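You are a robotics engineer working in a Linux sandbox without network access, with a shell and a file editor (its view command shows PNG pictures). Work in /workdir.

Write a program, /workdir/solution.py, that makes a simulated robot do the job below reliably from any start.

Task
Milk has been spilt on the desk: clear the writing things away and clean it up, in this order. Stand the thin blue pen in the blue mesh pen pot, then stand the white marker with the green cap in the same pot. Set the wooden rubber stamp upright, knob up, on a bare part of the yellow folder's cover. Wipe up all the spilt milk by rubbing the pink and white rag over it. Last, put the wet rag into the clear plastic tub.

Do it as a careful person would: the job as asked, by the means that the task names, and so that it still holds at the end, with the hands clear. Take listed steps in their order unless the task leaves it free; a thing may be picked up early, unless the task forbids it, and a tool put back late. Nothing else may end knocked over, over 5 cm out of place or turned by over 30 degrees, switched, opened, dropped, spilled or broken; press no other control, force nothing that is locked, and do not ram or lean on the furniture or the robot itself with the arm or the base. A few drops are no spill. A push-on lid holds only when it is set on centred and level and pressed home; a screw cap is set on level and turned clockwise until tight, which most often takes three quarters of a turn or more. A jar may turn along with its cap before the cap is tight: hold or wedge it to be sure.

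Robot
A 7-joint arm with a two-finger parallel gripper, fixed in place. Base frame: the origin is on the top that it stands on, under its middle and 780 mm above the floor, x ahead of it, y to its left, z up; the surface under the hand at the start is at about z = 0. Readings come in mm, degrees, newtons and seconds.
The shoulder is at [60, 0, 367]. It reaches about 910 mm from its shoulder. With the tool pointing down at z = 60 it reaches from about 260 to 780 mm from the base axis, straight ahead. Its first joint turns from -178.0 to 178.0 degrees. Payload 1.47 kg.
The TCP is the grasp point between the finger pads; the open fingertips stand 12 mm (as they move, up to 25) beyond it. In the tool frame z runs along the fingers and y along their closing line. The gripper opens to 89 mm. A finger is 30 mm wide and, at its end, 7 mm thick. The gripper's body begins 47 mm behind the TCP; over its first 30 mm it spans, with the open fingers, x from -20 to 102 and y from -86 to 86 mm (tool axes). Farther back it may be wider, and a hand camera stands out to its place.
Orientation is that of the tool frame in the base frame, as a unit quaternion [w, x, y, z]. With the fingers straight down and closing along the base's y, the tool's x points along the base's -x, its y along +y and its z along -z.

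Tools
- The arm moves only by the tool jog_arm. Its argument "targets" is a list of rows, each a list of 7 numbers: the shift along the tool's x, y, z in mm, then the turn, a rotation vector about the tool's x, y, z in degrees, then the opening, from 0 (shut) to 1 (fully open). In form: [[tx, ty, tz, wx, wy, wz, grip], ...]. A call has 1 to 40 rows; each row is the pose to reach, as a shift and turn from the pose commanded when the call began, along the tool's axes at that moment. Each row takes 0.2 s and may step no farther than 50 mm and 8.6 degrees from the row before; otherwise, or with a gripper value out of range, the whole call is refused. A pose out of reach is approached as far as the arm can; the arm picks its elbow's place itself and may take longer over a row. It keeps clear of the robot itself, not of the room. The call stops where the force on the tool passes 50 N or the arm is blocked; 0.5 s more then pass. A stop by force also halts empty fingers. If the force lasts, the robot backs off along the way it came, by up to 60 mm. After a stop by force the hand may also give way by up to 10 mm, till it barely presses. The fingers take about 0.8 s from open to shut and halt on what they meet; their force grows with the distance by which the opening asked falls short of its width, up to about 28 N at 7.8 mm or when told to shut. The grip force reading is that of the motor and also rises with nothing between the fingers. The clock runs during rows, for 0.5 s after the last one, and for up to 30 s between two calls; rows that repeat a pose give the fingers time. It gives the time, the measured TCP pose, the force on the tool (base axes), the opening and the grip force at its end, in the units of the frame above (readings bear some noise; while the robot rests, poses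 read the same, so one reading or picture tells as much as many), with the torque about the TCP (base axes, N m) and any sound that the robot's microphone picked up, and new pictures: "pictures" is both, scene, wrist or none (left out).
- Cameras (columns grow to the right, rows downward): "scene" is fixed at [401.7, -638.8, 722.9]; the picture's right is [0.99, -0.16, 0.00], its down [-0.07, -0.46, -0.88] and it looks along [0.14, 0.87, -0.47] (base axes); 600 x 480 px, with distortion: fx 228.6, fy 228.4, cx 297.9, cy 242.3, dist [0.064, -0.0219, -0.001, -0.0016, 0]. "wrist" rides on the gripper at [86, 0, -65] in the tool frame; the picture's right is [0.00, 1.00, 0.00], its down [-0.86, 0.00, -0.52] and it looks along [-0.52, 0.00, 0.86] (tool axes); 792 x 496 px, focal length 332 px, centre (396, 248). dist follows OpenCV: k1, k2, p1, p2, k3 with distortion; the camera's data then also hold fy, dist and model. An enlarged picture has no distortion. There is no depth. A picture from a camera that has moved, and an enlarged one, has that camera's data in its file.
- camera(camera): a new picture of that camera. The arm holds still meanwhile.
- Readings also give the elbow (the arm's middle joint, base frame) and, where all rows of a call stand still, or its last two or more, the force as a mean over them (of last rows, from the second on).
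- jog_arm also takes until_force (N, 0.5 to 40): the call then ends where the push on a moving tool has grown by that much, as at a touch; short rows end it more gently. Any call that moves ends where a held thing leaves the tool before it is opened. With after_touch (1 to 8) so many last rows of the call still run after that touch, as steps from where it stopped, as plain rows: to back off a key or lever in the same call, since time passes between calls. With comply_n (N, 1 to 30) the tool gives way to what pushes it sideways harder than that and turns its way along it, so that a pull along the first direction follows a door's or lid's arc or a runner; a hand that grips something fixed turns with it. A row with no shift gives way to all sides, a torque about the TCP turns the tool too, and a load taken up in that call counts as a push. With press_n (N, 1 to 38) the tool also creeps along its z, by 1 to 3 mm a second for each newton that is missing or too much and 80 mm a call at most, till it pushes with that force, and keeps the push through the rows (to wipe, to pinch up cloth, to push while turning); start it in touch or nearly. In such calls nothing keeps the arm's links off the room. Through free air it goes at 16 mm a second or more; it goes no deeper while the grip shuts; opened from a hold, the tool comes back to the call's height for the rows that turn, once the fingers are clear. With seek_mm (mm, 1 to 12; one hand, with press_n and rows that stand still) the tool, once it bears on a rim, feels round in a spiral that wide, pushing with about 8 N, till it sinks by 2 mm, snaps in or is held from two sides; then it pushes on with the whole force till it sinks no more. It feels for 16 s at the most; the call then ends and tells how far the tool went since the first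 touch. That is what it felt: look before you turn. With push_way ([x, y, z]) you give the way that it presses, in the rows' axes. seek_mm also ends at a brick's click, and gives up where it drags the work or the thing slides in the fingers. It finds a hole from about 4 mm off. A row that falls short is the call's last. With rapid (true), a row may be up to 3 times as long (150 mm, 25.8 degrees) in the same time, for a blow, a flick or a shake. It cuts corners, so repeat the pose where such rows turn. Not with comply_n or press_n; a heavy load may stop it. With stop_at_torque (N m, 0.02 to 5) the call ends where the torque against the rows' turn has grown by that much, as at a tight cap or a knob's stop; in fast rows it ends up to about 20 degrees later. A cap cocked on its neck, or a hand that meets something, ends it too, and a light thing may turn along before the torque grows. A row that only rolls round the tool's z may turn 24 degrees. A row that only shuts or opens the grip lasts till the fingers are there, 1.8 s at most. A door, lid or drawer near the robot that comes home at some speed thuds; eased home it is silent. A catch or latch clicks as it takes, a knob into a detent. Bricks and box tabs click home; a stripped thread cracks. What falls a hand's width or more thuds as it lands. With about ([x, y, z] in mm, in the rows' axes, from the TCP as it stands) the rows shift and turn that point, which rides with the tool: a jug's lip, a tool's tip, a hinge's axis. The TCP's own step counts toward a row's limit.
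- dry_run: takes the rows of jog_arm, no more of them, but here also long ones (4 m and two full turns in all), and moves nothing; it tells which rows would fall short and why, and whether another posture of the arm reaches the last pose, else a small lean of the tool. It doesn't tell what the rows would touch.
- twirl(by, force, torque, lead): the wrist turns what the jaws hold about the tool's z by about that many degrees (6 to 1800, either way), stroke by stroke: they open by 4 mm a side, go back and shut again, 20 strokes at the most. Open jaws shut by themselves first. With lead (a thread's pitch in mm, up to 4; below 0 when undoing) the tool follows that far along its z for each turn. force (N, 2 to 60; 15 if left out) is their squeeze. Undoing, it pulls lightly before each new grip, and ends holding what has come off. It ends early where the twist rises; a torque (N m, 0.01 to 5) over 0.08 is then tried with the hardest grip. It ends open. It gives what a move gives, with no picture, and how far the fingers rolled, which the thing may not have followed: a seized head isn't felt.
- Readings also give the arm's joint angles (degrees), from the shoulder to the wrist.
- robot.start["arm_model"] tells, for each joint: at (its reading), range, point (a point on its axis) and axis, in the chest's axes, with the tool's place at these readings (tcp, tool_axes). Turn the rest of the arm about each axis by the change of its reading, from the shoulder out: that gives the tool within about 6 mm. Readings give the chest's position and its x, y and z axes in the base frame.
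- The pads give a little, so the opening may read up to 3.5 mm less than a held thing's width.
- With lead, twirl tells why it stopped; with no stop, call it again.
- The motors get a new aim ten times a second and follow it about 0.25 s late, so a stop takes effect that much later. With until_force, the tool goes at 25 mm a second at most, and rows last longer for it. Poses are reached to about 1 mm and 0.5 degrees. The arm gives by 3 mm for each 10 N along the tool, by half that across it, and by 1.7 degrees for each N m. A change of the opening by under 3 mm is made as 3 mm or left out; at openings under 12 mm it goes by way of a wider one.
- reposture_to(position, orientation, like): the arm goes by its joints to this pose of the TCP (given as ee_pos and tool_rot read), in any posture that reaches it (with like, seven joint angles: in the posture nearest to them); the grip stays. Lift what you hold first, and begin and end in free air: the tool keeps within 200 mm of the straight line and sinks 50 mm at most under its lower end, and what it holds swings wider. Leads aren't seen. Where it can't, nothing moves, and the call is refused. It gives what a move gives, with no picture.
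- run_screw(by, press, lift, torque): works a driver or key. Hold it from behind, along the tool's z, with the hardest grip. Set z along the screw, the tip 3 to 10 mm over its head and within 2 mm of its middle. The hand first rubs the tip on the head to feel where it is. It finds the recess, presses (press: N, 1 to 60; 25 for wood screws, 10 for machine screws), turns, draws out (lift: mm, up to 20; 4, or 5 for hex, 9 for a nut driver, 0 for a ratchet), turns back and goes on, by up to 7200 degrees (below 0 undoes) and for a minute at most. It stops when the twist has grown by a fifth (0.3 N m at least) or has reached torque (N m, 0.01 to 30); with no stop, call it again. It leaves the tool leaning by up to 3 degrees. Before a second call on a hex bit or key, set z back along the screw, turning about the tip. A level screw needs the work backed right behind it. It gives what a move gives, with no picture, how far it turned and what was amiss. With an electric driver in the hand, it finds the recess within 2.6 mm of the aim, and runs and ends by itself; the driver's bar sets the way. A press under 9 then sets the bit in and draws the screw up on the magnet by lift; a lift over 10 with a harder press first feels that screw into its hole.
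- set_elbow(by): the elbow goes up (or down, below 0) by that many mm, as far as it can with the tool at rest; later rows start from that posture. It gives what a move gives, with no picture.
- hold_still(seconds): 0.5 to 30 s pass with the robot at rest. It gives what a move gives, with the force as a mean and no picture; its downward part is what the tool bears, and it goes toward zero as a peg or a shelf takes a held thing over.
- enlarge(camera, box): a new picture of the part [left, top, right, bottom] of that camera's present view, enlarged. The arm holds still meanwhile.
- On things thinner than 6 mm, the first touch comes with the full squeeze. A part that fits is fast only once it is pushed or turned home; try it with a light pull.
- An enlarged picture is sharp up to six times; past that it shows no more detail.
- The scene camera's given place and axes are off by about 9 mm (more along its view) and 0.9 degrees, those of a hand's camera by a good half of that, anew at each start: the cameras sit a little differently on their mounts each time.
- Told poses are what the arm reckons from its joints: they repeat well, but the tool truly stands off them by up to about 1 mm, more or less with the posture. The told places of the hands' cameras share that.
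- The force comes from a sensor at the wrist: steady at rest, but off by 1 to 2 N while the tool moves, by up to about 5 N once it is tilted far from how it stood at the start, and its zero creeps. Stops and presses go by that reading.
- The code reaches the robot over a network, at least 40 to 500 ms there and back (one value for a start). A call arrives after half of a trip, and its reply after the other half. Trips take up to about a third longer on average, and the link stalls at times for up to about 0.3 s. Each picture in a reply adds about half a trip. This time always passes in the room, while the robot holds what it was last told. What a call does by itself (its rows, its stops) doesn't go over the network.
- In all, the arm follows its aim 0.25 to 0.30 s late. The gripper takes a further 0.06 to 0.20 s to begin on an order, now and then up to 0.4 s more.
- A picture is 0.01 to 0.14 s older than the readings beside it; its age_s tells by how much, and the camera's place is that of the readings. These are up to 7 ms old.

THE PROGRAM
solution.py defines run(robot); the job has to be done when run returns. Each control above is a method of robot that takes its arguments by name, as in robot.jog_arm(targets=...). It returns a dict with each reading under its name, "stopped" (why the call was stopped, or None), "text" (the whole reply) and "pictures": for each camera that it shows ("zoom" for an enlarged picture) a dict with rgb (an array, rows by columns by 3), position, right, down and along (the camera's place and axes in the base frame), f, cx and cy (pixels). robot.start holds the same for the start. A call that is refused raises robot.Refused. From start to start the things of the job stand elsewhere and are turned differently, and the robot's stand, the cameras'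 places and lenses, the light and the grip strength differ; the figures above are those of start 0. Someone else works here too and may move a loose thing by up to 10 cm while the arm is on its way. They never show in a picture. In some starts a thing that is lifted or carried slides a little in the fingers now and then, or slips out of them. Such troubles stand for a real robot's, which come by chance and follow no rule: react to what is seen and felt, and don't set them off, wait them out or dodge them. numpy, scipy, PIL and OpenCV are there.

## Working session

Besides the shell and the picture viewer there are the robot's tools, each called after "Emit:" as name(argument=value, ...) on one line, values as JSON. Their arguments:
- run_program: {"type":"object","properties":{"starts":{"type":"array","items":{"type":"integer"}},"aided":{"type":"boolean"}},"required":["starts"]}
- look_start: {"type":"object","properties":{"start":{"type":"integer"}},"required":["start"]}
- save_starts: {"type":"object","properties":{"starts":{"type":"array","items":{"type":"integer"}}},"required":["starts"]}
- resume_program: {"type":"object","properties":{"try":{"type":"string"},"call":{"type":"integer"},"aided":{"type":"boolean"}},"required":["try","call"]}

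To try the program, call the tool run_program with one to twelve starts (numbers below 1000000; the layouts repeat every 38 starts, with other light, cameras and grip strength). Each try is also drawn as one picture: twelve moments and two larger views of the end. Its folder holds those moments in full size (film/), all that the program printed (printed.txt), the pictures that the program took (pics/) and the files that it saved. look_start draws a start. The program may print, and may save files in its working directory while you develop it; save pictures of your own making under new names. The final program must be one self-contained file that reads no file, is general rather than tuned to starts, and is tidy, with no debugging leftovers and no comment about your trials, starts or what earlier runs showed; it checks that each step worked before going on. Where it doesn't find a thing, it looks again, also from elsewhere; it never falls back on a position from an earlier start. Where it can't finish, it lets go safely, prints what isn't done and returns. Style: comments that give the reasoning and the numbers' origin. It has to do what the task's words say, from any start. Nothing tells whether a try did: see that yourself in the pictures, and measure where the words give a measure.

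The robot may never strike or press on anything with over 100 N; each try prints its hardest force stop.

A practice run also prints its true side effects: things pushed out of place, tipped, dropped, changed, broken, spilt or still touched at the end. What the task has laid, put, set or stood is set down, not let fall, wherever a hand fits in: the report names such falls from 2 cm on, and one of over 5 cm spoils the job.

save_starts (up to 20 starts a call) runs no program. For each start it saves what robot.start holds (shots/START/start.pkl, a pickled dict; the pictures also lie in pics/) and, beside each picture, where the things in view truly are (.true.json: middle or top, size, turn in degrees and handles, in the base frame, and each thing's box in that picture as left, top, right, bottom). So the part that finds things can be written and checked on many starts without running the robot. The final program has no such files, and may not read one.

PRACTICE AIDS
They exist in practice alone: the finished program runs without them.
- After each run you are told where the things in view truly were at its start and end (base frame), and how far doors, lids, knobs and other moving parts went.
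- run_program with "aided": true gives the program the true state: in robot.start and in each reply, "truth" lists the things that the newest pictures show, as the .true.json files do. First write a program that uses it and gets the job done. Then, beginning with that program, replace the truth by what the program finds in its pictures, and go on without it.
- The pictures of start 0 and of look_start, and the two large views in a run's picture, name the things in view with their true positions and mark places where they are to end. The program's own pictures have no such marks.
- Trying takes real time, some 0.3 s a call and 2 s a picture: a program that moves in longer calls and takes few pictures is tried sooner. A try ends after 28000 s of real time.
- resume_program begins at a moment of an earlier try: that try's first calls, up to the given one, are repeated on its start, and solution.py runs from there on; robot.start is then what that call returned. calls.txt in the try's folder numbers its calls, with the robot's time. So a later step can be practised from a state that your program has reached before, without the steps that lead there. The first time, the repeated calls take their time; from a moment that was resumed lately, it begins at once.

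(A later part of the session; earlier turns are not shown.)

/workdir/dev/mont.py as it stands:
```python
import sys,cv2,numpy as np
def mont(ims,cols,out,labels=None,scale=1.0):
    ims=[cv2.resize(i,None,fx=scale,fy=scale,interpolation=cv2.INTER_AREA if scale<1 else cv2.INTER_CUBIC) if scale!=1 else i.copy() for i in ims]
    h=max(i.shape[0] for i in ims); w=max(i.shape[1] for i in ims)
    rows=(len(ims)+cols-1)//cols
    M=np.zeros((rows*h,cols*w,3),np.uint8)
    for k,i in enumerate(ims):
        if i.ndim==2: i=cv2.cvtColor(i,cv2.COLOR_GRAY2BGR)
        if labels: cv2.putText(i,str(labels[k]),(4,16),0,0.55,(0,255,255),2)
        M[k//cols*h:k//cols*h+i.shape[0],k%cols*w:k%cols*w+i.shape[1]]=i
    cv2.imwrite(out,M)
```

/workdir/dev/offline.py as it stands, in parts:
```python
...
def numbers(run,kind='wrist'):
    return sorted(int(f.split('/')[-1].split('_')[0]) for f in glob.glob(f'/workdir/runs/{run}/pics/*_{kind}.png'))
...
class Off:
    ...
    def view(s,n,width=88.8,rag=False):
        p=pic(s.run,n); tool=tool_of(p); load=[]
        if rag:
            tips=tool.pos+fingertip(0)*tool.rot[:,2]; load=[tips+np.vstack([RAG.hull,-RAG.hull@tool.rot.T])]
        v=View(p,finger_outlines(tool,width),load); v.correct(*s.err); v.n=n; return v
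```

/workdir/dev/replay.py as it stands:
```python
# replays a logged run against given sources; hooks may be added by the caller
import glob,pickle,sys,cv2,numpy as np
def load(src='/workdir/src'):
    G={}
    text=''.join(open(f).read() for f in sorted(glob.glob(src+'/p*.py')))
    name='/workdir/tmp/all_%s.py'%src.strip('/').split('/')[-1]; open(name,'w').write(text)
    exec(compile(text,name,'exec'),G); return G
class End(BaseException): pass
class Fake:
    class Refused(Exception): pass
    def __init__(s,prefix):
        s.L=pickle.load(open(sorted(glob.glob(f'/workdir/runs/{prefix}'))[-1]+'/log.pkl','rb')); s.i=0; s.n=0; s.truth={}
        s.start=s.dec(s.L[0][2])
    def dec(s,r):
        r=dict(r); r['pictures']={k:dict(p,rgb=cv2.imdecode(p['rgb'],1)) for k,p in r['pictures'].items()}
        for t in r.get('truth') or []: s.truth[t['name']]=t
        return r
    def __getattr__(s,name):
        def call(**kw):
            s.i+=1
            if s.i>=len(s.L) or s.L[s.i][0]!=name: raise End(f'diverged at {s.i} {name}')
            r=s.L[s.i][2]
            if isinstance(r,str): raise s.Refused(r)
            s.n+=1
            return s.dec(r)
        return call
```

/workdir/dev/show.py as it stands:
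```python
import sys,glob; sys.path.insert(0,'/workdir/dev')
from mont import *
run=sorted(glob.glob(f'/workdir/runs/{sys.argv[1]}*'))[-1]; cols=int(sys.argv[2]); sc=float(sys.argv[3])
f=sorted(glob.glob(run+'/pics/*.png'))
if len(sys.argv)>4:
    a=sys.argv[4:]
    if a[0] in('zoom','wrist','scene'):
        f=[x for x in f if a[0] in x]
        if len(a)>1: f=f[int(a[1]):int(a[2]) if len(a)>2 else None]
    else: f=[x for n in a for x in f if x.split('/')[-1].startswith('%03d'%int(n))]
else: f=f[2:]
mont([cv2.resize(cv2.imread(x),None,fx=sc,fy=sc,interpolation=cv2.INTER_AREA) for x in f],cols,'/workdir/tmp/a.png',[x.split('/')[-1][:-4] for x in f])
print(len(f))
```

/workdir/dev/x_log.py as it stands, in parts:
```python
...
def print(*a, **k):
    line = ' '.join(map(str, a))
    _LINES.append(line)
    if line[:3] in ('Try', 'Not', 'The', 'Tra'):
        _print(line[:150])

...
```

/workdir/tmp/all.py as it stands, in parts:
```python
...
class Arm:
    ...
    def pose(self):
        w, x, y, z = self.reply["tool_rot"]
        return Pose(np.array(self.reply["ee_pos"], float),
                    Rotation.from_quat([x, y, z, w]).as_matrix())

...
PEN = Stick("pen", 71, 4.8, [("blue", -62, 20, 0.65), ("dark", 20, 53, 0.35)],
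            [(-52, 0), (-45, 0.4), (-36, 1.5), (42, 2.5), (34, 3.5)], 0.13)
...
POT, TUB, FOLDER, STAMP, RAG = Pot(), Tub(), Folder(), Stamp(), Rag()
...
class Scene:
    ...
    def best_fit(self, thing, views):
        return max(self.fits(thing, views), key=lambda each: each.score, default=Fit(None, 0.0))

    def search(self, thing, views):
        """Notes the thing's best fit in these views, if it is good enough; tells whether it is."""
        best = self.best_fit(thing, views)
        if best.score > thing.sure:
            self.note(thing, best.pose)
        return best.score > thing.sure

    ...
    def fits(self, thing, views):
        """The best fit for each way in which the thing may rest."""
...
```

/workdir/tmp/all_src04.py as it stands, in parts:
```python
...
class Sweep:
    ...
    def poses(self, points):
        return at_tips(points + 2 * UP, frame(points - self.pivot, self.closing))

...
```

View /workdir/runs/048_start5061/film.png

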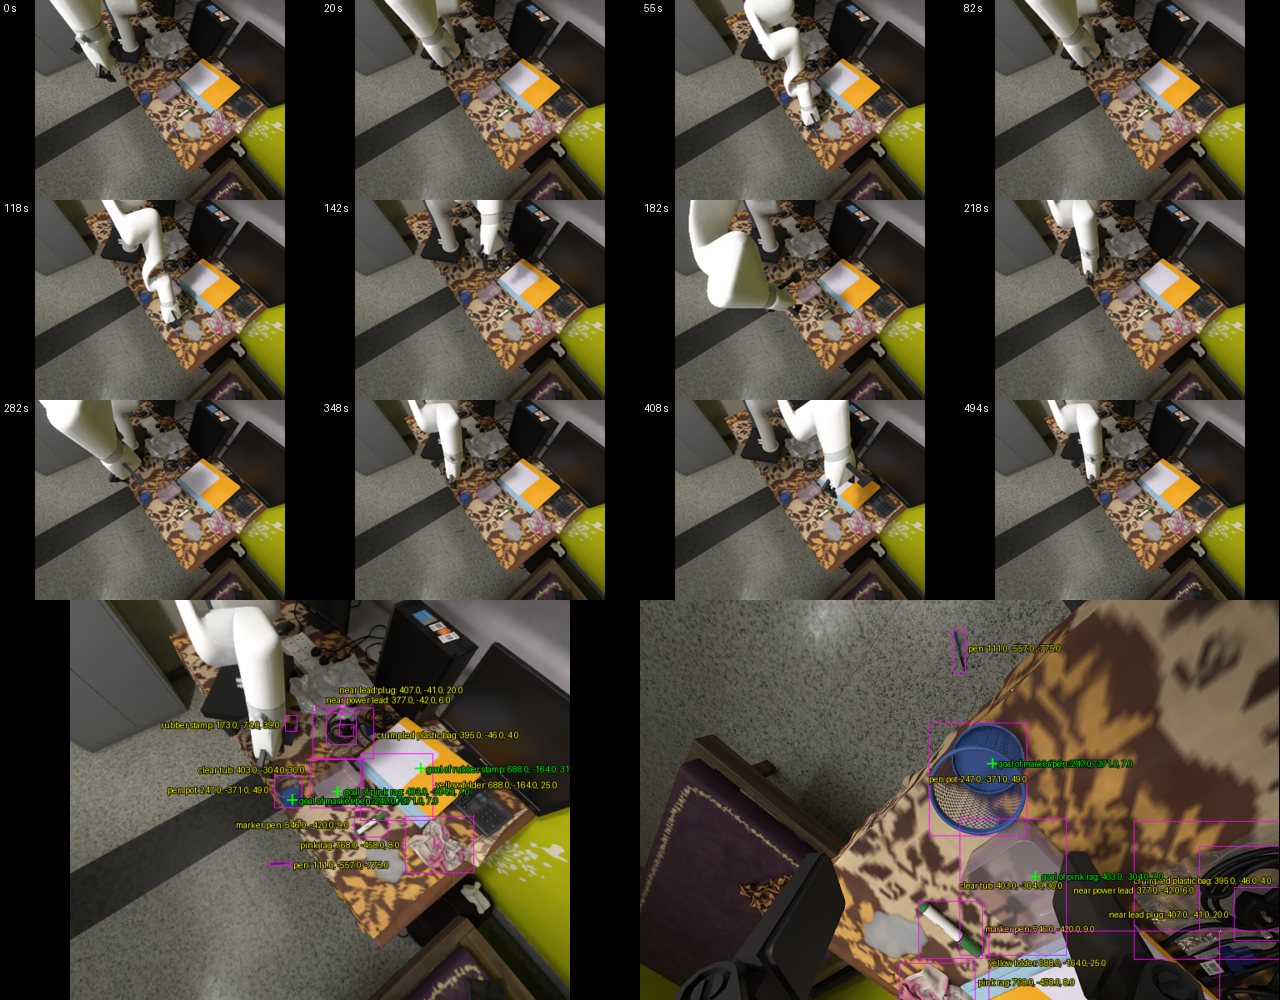

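View /workdir/tmp/b.png

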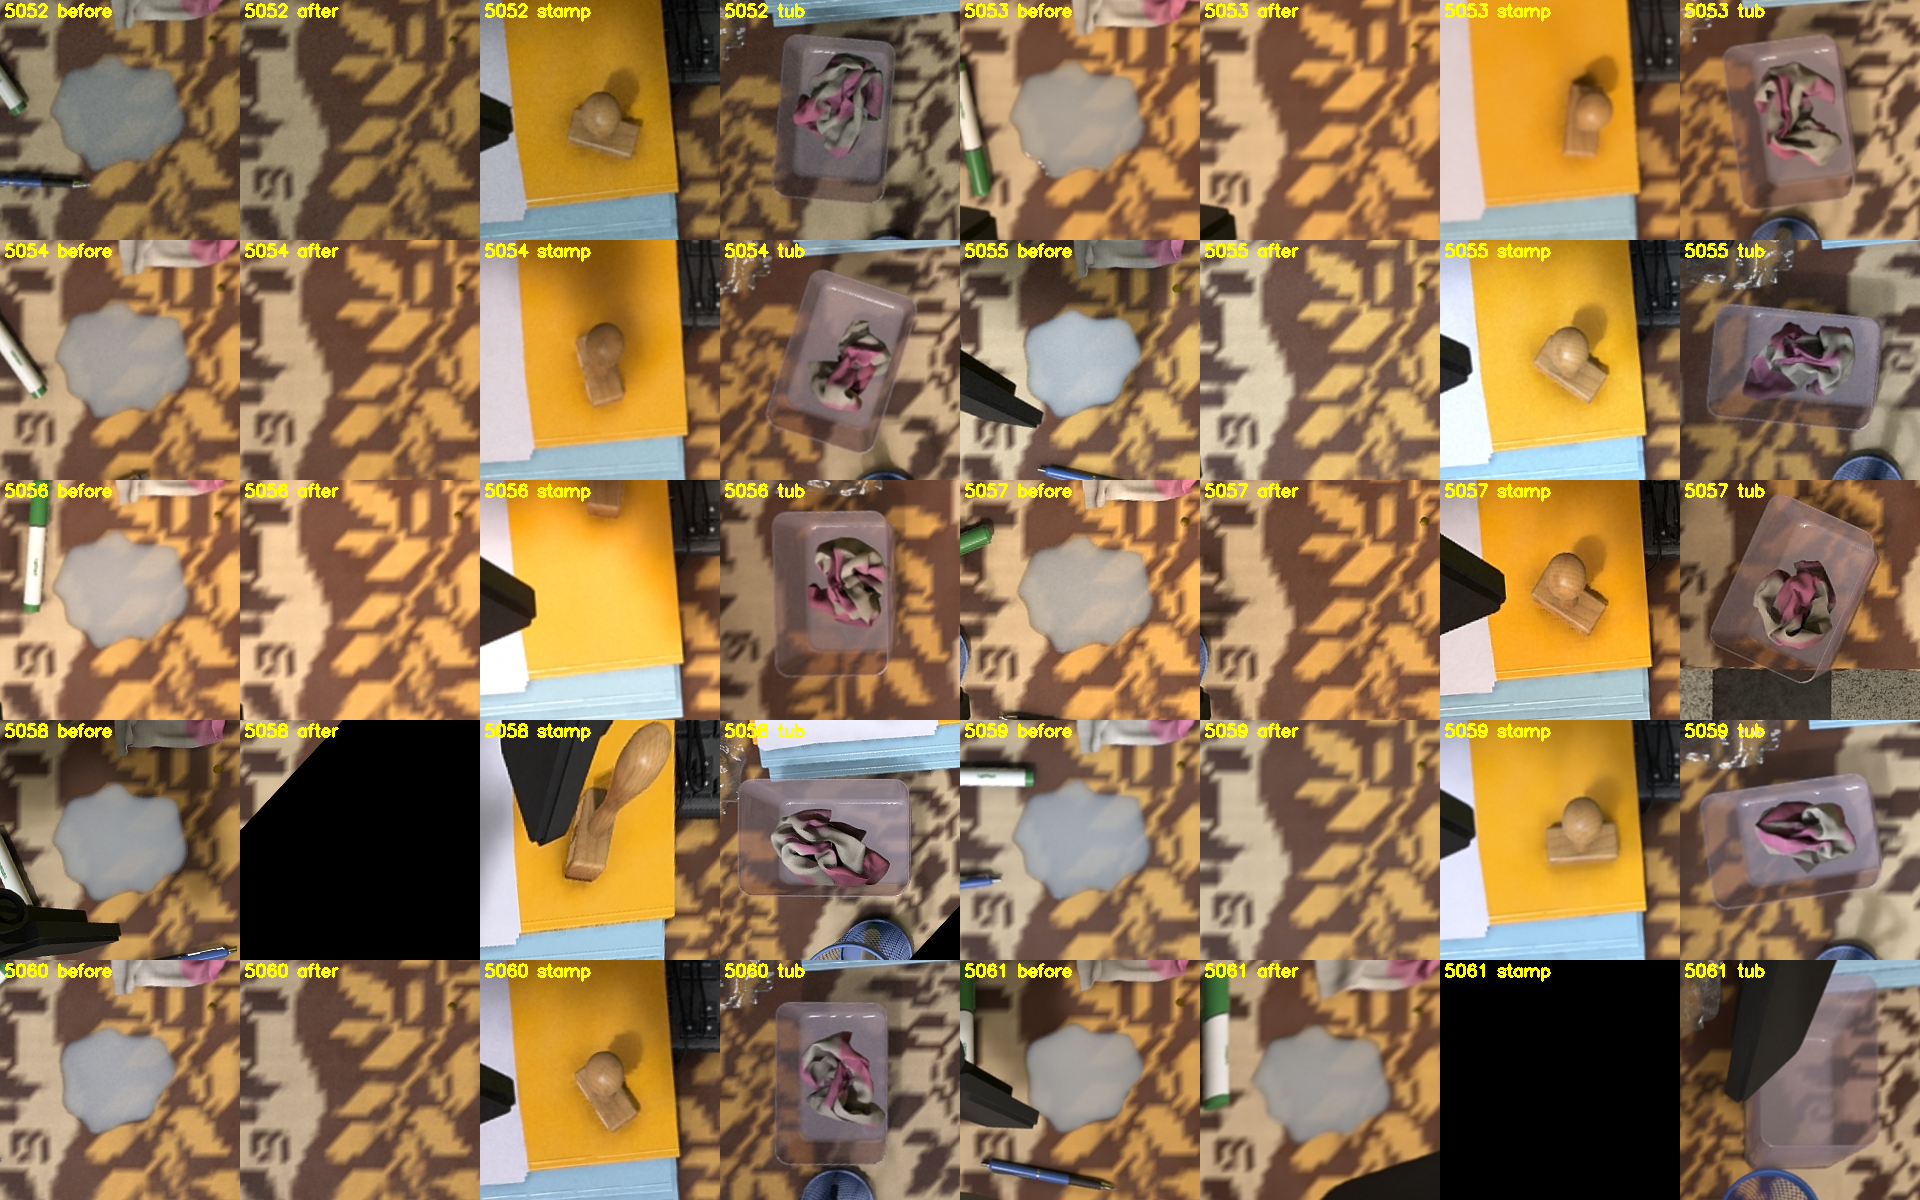

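```bash
cd /workdir && cat dev/endcheck.py; python dev/show.py 048_start5061 3 0.75 31 32 72 73 83 84 && cp tmp/a.png tmp/c.png; for n in 31 72 83; do cat runs/048_start5061/pics/0${n}_wrist.json; echo; done; ls runs/048_start5058/pics/*.png | sed 's/.*\///' | tail -32 | tr '\n' ' '; echo; ls runs/048_start5056/pics/*.png | sed 's/.*\///' | tail -12 | tr '\n' ' '
```

```text
# for add-on-free runs: milk before/after (top views), and the stamp, pot and tub in the last survey
import sys; sys.path.insert(0,'dev')
from t_plan import *
def pic(f):
    d=json.load(open(f)); d['rgb']=cv2.imread(f[:-5]+'.png')[...,::-1].copy(); return View({k:(np.array(v) if isinstance(v,list) else v) for k,v in d.items()})
ims=[];names=[]
for run in sorted(sum([glob.glob('runs/'+a) for a in sys.argv[1:]],[])):
    n=int(run.split('start')[1]); T=layout(n%38); f=T['yellow folder']; D=turn(UP,f['yaw']-6); F=level(f['centre'])
    W=sorted(glob.glob(run+'/pics/*wrist.json')); first=[pic(x) for x in W[1:9]]; last=[pic(x) for x in W[-int(os.environ.get("LAST",6)):]]
    def top(V,c,half,z=0):
        ch=Chart(c,half,2*half/239); P=c*[1,1,0]+(ch.points-level(c))@D.T+z*UP
        V=[v for v in V if v.sample(np.ones(v.rgb.shape[:2],np.float32),P).mean()>.97] or V
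        v=min(V,key=lambda v:length(v.place-c)+3*length(level(v.place-c)))
        return v.sample(v.rgb,P)[::-1][:240,:240]
    milk=F+D@[200,-322,0]
    ims+=[top(first,milk,125),top(last,milk,125),top(last,F+D@[110,-40,0],110,22),top(last,np.array(T['clear tub']['centre'],float),125,30)]
    names+=[f'{n} before',f'{n} after',f'{n} stamp',f'{n} tub']
mont([np.ascontiguousarray(i[...,::-1]) for i in ims],8,'/workdir/tmp/b.png',names)
6
{"position": [484.4, -558.0, 190.1], "right": [-0.8295, -0.5585, -0.0034], "down": [-0.5514, 0.82, -0.1536], "along": [0.0886, -0.1256, -0.9882], "f": 332.1, "cx": 396.0, "cy": 248.0, "age_s": 0.04}
{"position": [481.0, -555.2, 190.3], "right": [-0.8352, -0.55, 0.0007], "down": [-0.5435, 0.8251, -0.1544], "along": [0.0843, -0.1293, -0.988], "f": 332.1, "cx": 396.0, "cy": 248.0, "age_s": 0.019}
{"position": [480.9, -554.7, 189.6], "right": [-0.8401, -0.5424, 0.0012], "down": [-0.536, 0.83, -0.1546], "along": [0.0829, -0.1305, -0.988], "f": 332.1, "cx": 396.0, "cy": 248.0, "age_s": 0.013}
239_wrist.png 240_zoom.png 245_wrist.png 246_zoom.png 253_wrist.png 254_zoom.png 264_wrist.png 265_zoom.png 277_wrist.png 280_wrist.png 281_zoom.png 287_wrist.png 288_zoom.png 292_zoom.png 297_wrist.png 299_wrist.png 301_wrist.png 304_wrist.png 306_wrist.png 307_zoom.png 309_wrist.png 311_wrist.png 312_zoom.png 314_wrist.png 316_wrist.png 317_zoom.png 319_wrist.png 322_wrist.png 324_wrist.png 326_wrist.png 328_wrist.png 330_wrist.png 
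299_wrist.png 301_wrist.png 303_wrist.png 305_wrist.png 307_wrist.png 308_zoom.png 310_wrist.png 312_wrist.png 313_zoom.png 316_wrist.png 318_wrist.png 319_zoom.png 
```

View /workdir/tmp/c.png

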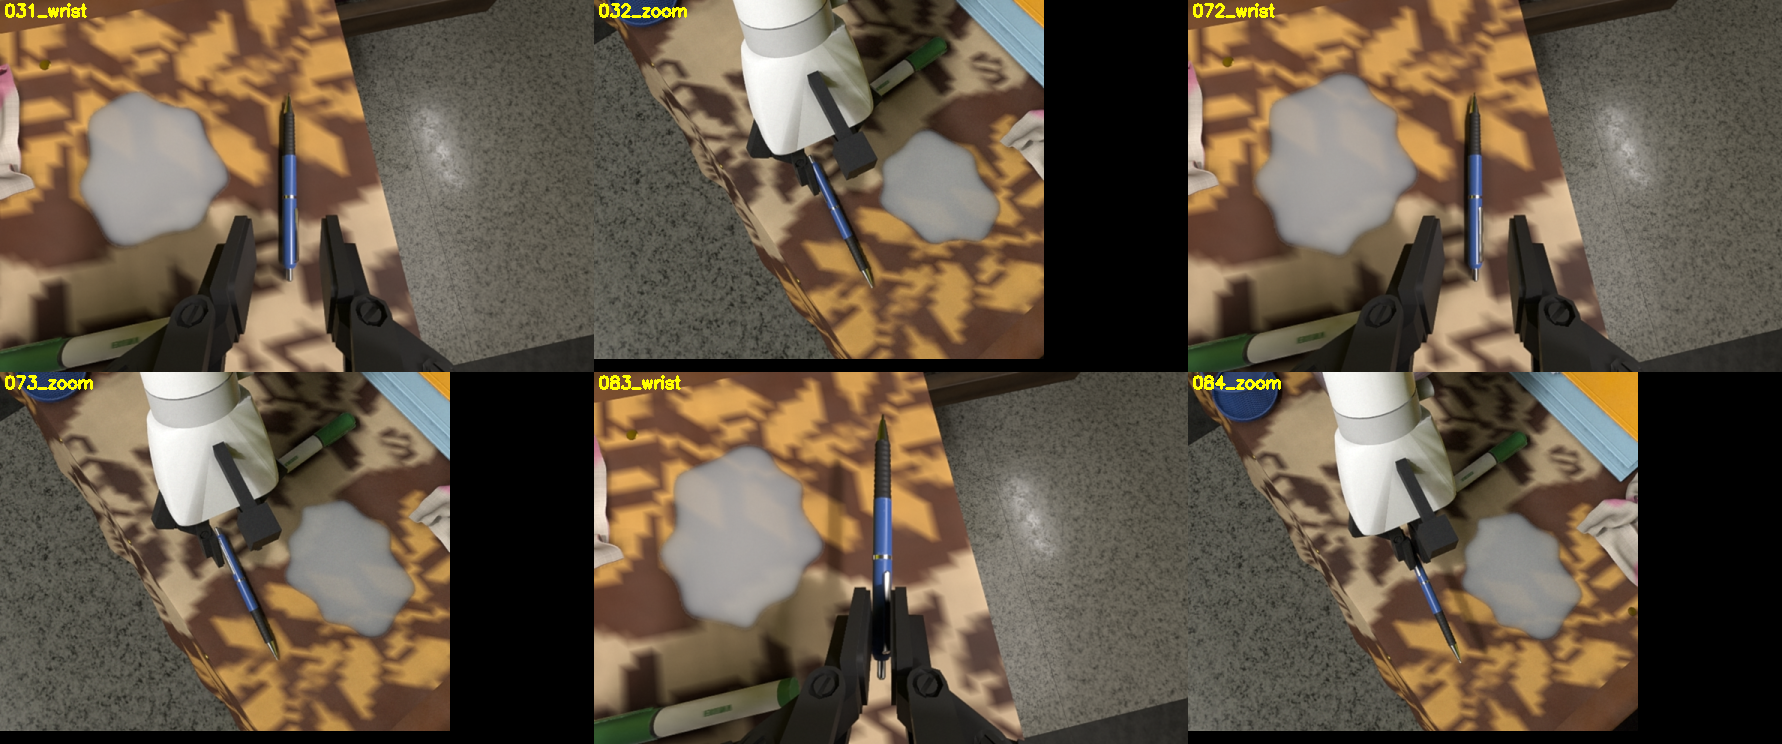

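```bash
cd /workdir && python - <<'EOF'
import sys; sys.path.insert(0,'dev')
from mont import *
import glob
f=['runs/048_start5058/pics/304_wrist.png','runs/048_start5058/pics/306_wrist.png','runs/048_start5056/pics/305_wrist.png','runs/048_start5056/pics/307_wrist.png']
mont([cv2.imread(x) for x in f],2,'/workdir/tmp/c.png',[x[14:18]+' '+x.split('/')[-1][:-4] for x in f])
EOF
for s in 5055 5059; do awk '{printf "%s:%s ", $1, substr($4,1,3)}' runs/048_start$s/calls.txt | cut -c130-1300; echo; ls runs/048_start$s/pics/*.png | sed 's/.*\///;s/.png//' | sed -n 13,62p | tr '\n' ' '; echo; done
```

```text
g 21:rep 22:dry 23:cam 24:enl 25:jog 26:cam 27:enl 28:hol 29:jog 30:jog 31:hol 32:jog 33:jog 34:dry 35:jog 36:jog 37:rep 38:cam 39:rep 40:cam 41:enl 42:rep 43:cam 44:rep 45:cam 46:enl 47:rep 48:cam 49:rep 50:cam 51:enl 52:jog 53:rep 54:dry 55:cam 56:enl 57:jog 58:cam 59:enl 60:hol 61:jog 62:jog 63:hol 64:jog 65:dry 66:jog 67:cam 68:enl 69:dry 70:jog 71:cam 72:enl 73:jog 74:jog 75:hol 76:jog 77:jog 78:jog 79:jog 80:jog 81:jog 82:jog 83:jog 84:jog 85:jog 86:jog 87:jog 88:jog 89:jog 90:jog 91:jog 92:jog 93:jog 94:jog 95:jog 96:jog 97:jog 98:jog 99:jog 100:jog 101:jog 102:hol 103:enl 104:jog 105:jog 106:jog 107:rep 108:cam 109:rep 110:cam 111:rep 112:cam 113:jog 114:rep 115:cam 116:rep 117:cam 118:enl 119:rep 120:cam 121:rep 122:cam 123:enl 124:rep 125:cam 126:rep 127:cam 128:enl 129:jog 130:rep 131:dry 132:cam 133:enl 134:jog 135:cam 136:enl 137:hol 138:jog 139:jog 140:hol 141:jog 142:dry 143:jog 144:cam 145:enl 146:dry 147:jog 148:cam 149:enl 150:jog 151:jog 152:hol 153:jog 154:jog 155:jog 156:jog 157:jog 158:jog 159:jog 160:jog 161:jog 162:jog 163:jog 164:jog 165:jog 166:jog 167:jog 168:jog 169:jog 170:jog 171:jog 172:jog 173:jog 174:jog 175:hol 176:enl 

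022_zoom 027_wrist 028_zoom 031_wrist 032_zoom 045_wrist 048_wrist 049_zoom 051_wrist 054_wrist 055_zoom 057_wrist 059_wrist 060_zoom 065_wrist 066_zoom 069_wrist 070_zoom 079_wrist 080_zoom 084_wrist 085_zoom 122_zoom 128_wrist 130_wrist 132_wrist 136_wrist 138_wrist 139_zoom 142_wrist 144_wrist 145_zoom 147_wrist 149_wrist 150_zoom 155_wrist 156_zoom 158_wrist 159_zoom 168_wrist 169_zoom 173_wrist 174_zoom 204_zoom 209_wrist 211_wrist 213_wrist 218_wrist 219_zoom 221_wrist 
g 21:rep 22:dry 23:cam 24:enl 25:jog 26:cam 27:enl 28:hol 29:jog 30:jog 31:hol 32:jog 33:jog 34:dry 35:jog 36:jog 37:rep 38:cam 39:rep 40:cam 41:enl 42:rep 43:cam 44:rep 45:cam 46:enl 47:rep 48:cam 49:rep 50:cam 51:enl 52:jog 53:rep 54:dry 55:cam 56:enl 57:jog 58:cam 59:enl 60:hol 61:jog 62:jog 63:hol 64:jog 65:dry 66:jog 67:cam 68:enl 69:dry 70:jog 71:cam 72:enl 73:jog 74:jog 75:hol 76:jog 77:jog 78:jog 79:jog 80:jog 81:jog 82:jog 83:jog 84:jog 85:jog 86:jog 87:jog 88:jog 89:jog 90:jog 91:jog 92:jog 93:jog 94:jog 95:jog 96:jog 97:hol 98:enl 99:jog 100:jog 101:jog 102:rep 103:cam 104:rep 105:cam 106:rep 107:cam 108:jog 109:rep 110:cam 111:rep 112:cam 113:enl 114:rep 115:cam 116:rep 117:cam 118:enl 119:rep 120:cam 121:rep 122:cam 123:enl 124:jog 125:rep 126:dry 127:cam 128:enl 129:jog 130:cam 131:enl 132:hol 133:jog 134:jog 135:hol 136:jog 137:dry 138:jog 139:cam 140:enl 141:dry 142:jog 143:cam 144:enl 145:jog 146:jog 147:hol 148:jog 149:jog 150:jog 151:jog 152:jog 153:jog 154:jog 155:jog 156:jog 157:jog 158:jog 159:jog 160:jog 161:jog 162:jog 163:jog 164:jog 165:jog 166:hol 167:enl 168:jog 169:jog 170:jog 171:rep 172:cam 173:rep 174:cam 175:rep 176:cam 

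022_zoom 027_wrist 028_zoom 031_wrist 032_zoom 046_wrist 048_wrist 049_zoom 052_wrist 054_wrist 055_zoom 058_wrist 060_wrist 061_zoom 066_wrist 067_zoom 070_wrist 071_zoom 081_wrist 082_zoom 086_wrist 087_zoom 118_zoom 123_wrist 126_wrist 128_wrist 132_wrist 134_wrist 135_zoom 137_wrist 140_wrist 141_zoom 143_wrist 145_wrist 146_zoom 151_wrist 152_zoom 154_wrist 155_zoom 164_wrist 165_zoom 169_wrist 170_zoom 196_zoom 201_wrist 203_wrist 206_wrist 210_wrist 211_zoom 213_wrist 
```

View /workdir/tmp/c.png

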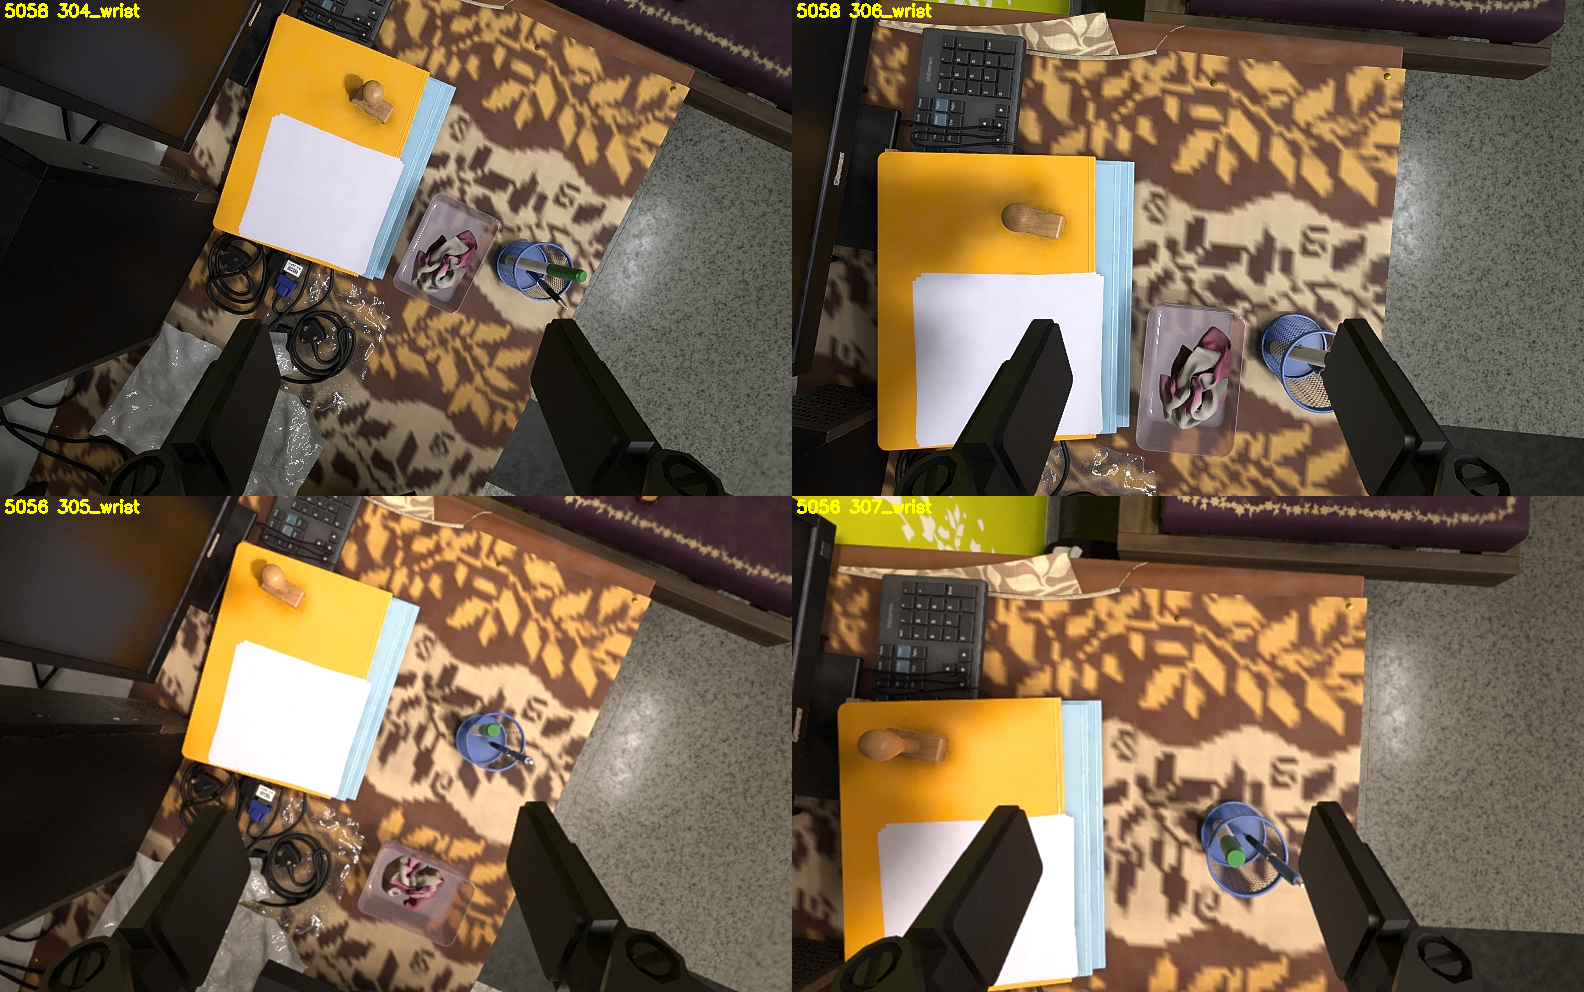

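```bash
cd /workdir && python - <<'EOF'
import sys; sys.path.insert(0,'dev')
from mont import *
f=['runs/048_start5055/pics/%03d_wrist.png'%n for n in (31,69,128,130,132)]+['runs/048_start5059/pics/%03d_wrist.png'%n for n in (31,70,123,126,128)]
mont([cv2.imread(x)[20:470,200:590] for x in f],5,'/workdir/tmp/c.png',[x[14:18]+' '+x.split('/')[-1][:-4] for x in f])
EOF
cat > tmp/t1.py <<'EOF'
import sys
sys.path.insert(0,'/workdir/dev')
from offline import *
for run,second,close in (('048_start5055',(45,48,51,54,57,59),(128,130,132)),('048_start5059',(46,48,52,54,58,60),(123,126,128))):
    W=[n for n in numbers(run) if 0<n<23]
    O=Off(run,W); S=O.scene
    print(run,'first pen',S.poses[PEN].pos.round(),S.poses[PEN].rot[:,2].round(2))
    v=[O.view(n) for n in second]; S.survey=v
    b=S.best_fit(PEN,v); print(' second',round(b.score,2),b.pose.pos.round(),b.pose.rot[:,2].round(2))
    v=[O.view(n) for n in close]; S.poses.pop(PEN)
    print(' pot',S.search(POT,v),S.poses[POT].pos.round())
    for f in S.fits(PEN,v): print('  ',round(f.score,2),f.pose.pos.round(),f.pose.rot[:,2].round(2))
EOF
python tmp/t1.py
```

```text
048_start5055 first pen [780. -81.   5.] [ 0.97 -0.23  0.  ]
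 second 0.82 [845. -66.   5.] [ 0.96 -0.26  0.  ]
 pot True [453. -81.   0.]
   0.2 [430. -87.   5.] [-0.72 -0.7   0.  ]
   0.16 [439. -17.  40.] [-0.6  -0.54  0.59]
   0.52 [ 442. -104.   72.] [ 0.09  0.23 -0.97]
048_start5059 first pen [598.  -2.   5.] [-0.99 -0.13  0.  ]
 second 0.91 [638. -62.   5.] [-0.97 -0.23  0.  ]
 pot True [441. -87.   0.]
   0.2 [376. 245.   5.] [-0.91  0.42  0.  ]
   0.2 [473. -73.  37.] [-0.95 -0.3   0.06]
   0.54 [441. -87.  67.] [-0.43  0.   -0.9 ]
```

View /workdir/tmp/c.png

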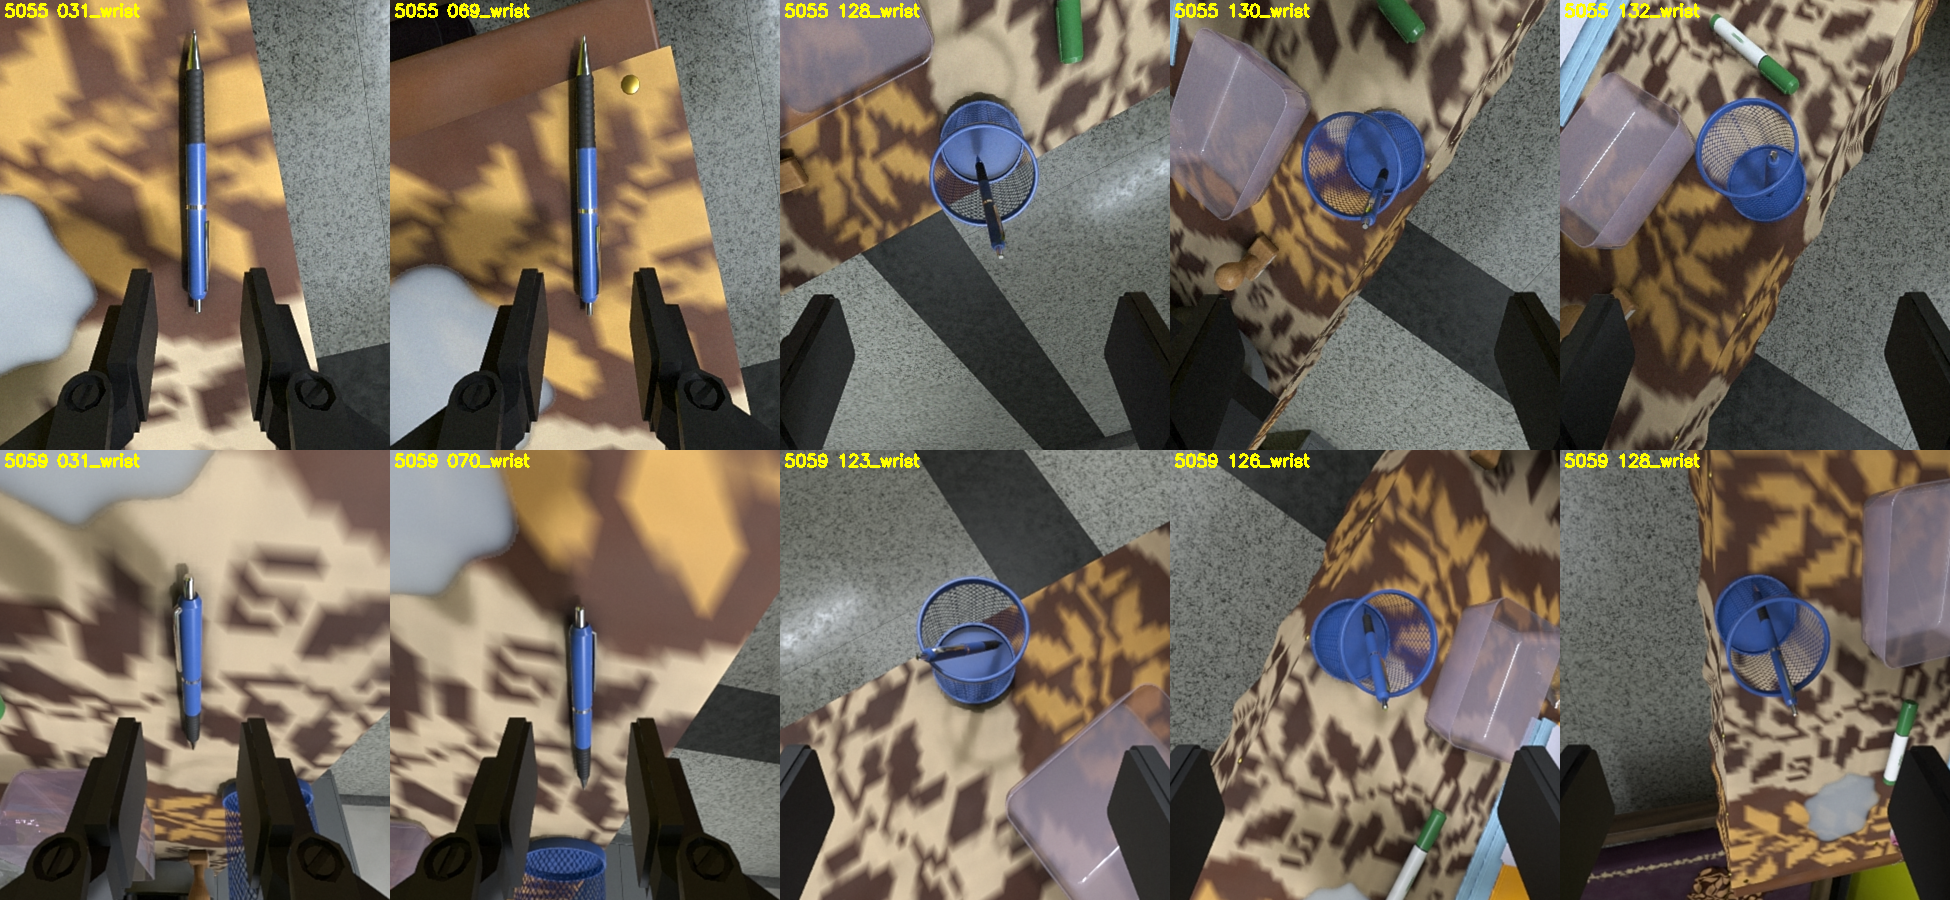

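```bash
cd /workdir && sed -n 30,70p dev/t_plan.py; cat dev/lib.py | head -30; cat dev/x_drop.py; python - <<'EOF'
import glob,re,collections
C=collections.Counter()
for r in sorted(glob.glob('runs/04[068]_*')+glob.glob('runs/03[6-9]_*')):
    s=' '.join(l.split()[3][:3] for l in open(r+'/calls.txt') if len(l.split())>3)
    kinds=re.findall(r'jog dry jog cam enl ((?:dry )*(?:jog|rep))',s)
    k=[x.split()[-1] for x in kinds]
    for i,x in enumerate(k[:3]): C[i,x]+=1
print(sorted(C.items()))
EOF
```

```text
    J=Job(FakeRobot); J.eyes.scene=S; J.eyes.fixed=pickle.load(open(f'shots/{i}/start.pkl','rb'))['pictures']['scene']; line=f'{i:2d} '; t0=time.time()
    for th,dest in ((PEN,into_pot),(MARKER,into_pot),(STAMP,onto_cover)):
        try: p,o=J.choose_grip(th,dest)
        except Trouble as e: line+=f'{th.name} FAIL | '; continue
        grip=compose(invert(p.pose),S.poses.pop(th)); O=plans(S,dest(S,th,grip,2*th.radius+20),th.rise,p.joints,90); e=J.eyes.in_plain_view(O,th.rise); blk=f'b{J.eyes.blocking(O[0],th.rise):.1f}>{J.eyes.blocking(e,th.rise):.1f}'
        S.poses[th]=compose(e.pose,grip); R=p.pose.rot
        line+=f"{th.name[:3]} c{p.cost:.1f}+{e.cost:.1f}{'U' if R[2,0]>0 else 'D'} dq{np.abs(e.joints-p.joints).max():.0f} {blk}| "
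    if os.environ.get('SHORT'): print(line,flush=True); pickle.dump({t.name:p for t,p in S.poses.items()},open(f'tmp/poses{i}.pkl','wb')); continue
    r=plans(S,pinches(S,70),HOVER,J.arm.joints); t=plans(S,into_tub(S,RAG,None,40),190,J.arm.joints)
    line+=f"rag c{r[0].cost:.1f} t{angle_between(r[0].pose.rot[:,2],-UP):.0f} " if r else 'rag FAIL '
    line+=f"tub c{t[0].cost:.1f} " if t else 'tub FAIL '
    print(line,f'{time.time()-t0:.0f}s',flush=True)
import glob,pickle,time,os,sys
sys.path.insert(0,'/workdir/dev')
from mont import mont
_src=''.join(open(f).read() for f in sorted(glob.glob('/workdir/src/p*.py')))
open('/workdir/tmp/all.py','w').write(_src)
exec(compile(_src,'/workdir/tmp/all.py','exec'))
np.set_printoptions(precision=2,suppress=True,linewidth=170)
SURV=[73,41,40,46,50,56,58,66,45,61,72,59]
CAST={73:(0,-.06),41:(0,-.08),40:(.04,0),46:(.03,-.07),50:(.04,-.06),56:(-.07,-.13),58:(.02,-.04),66:(.02,-.11),45:(.08,.02),61:(.05,-.04),72:(0,-.03),59:(.04,-.04)}
def survey(n,cal=True):
    T,P=pickle.load(open(f'/workdir/runs/009_start{n}/survey.pkl','rb'))
    V=[]
    for p in P:
        if V and length(V[-1].told_place-p['position'])<3: continue
        R=np.stack([p[k] for k in ('right','down','along')],-1)@frame([-0.517,0.0,0.856],np.array([-0.856,0.0,-0.517])).T; V.append(View(p,finger_outlines(Pose(p['position']-R@CAMERA_PLACE,R),88.8)))
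    if cal:
        f=f'/workdir/tmp/cal{n}.npy'
        if not os.path.exists(f): np.save(f,calibrate(V,heading(T['yellow folder']['yaw']-6.)*550)[0])
        cast=np.array(CAST[n])
        for v in V: v.correct(np.load(f),cast)
    return T,V
def runlog(prefix):
    run=sorted(glob.glob(f'/workdir/runs/{prefix}'))[-1]
    return [e for e in pickle.load(open(run+'/log.pkl','rb')) if not isinstance(e[2],str)]
def pic(L,n,cam=None):
    P=L[n][2]['pictures']; p=P[cam] if cam else next(iter(P.values()))
    return dict(p,rgb=cv2.imdecode(p['rgb'],1))
def state(L,n):
    while 'ee_pos' not in L[n][2]: n-=1
    return L[n][2]


# ---- development add-on: stages a dropped thing, to try the recovery from there ----
_LAYOUTS = {(550, -91): 0, (451, -81): 1, (580, 38): 2, (405, -429): 3, (402, -412): 4, (443, -87): 5, (445, -74): 6, (247, -371): 7, (567, -13): 8, (641, -20): 9, (393, -408): 10, (523, -95): 11, (679, 15): 12, (605, 15): 13, (583, -53): 14, (597, 0): 15, (491, -77): 16, (606, -8): 17, (488, -84): 18, (226, -353): 19, (623, 21): 20, (414, -69): 21, (474, -77): 22, (641, -38): 23, (526, -84): 24, (530, -74): 25, (500, -88): 26, (605, -65): 29, (405, 432): 28, (464, -85): 30, (284, -420): 31, (553, 7): 32, (455, -100): 33, (395, -82): 34, (416, -83): 35, (530, -88): 36, (403, -82): 37}

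def _spot(scene, where):
    tub = scene.poses[TUB]
    return {'tub': tub.pos, 'rim': tub.pos + tub.rot @ [0, 55, 0], 'wall': tub.pos + tub.rot @ [0, -85, 0], 'pot': scene.poses[POT].pos,
            'milk': scene.chart.points[scene.milk].mean(0), 'rag': scene.chart.points[scene.rag].mean(0),
            'paper': scene.in_room(-50, -50), 'cover': scene.in_room(100, -50), 'edge': scene.in_room(40, -185)}[where]
_bring = Job.bring_over
def _dropping(self, destination, target, opening):
    if _stage and self.held.name == _stage[0]:
        arm, where = self.arm, _stage[1]
        _stage.clear()
        middle = np.zeros(3) if self.held is RAG else _centre(self.held, compose(arm.pose, self.grip)) - arm.pose.pos
        rot, spot = arm.pose.rot, _spot(self.scene, where) - level(middle)
        high = 300 if self.held is RAG else 230
        arm.go(*arm.way_up(high - arm.pose.pos[2]))
        rot = turn(UP, bearing(spot) - bearing(arm.pose.pos)) @ rot
        spot = _spot(self.scene, where) - level(rot @ arm.pose.rot.T @ middle)
        arm.go(Pose(at_height(spot, high), rot))
        if self.held is not RAG:
            arm.follow(Pose(at_height(spot, 150), rot), until_force=4)
        arm.set_jaws(FULL_OPENING)
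        arm.rest(2.0)
        raise Trouble(f'STAGED {self.held.name} over {where}')
    return _bring(self, destination, target, opening)
Job.bring_over = _dropping
_stage, _whole = [], _run
def _staged(robot):
    job = Job(robot)
    job.persist(lambda: None)
    pot = job.scene.poses[POT].pos[:2]
    number = _LAYOUTS[min(_LAYOUTS, key=lambda key: length(pot - key))]
    _stage.extend(_STAGES[number])
    steps = {'pen': [job.stand_pen], 'marker': [job.stand_marker], 'stamp': [job.set_stamp], 'rag': [job.stand_pen, job.stand_marker, job.wipe_milk, job.stow_rag]}[_stage[0]]
    print('The steps:', *_stage, [job.persist(step) for step in steps])
_run = _staged
[((0, 'jog'), 43), ((0, 'rep'), 8), ((1, 'jog'), 36), ((1, 'rep'), 6), ((2, 'jog'), 25), ((2, 'rep'), 5)]
```

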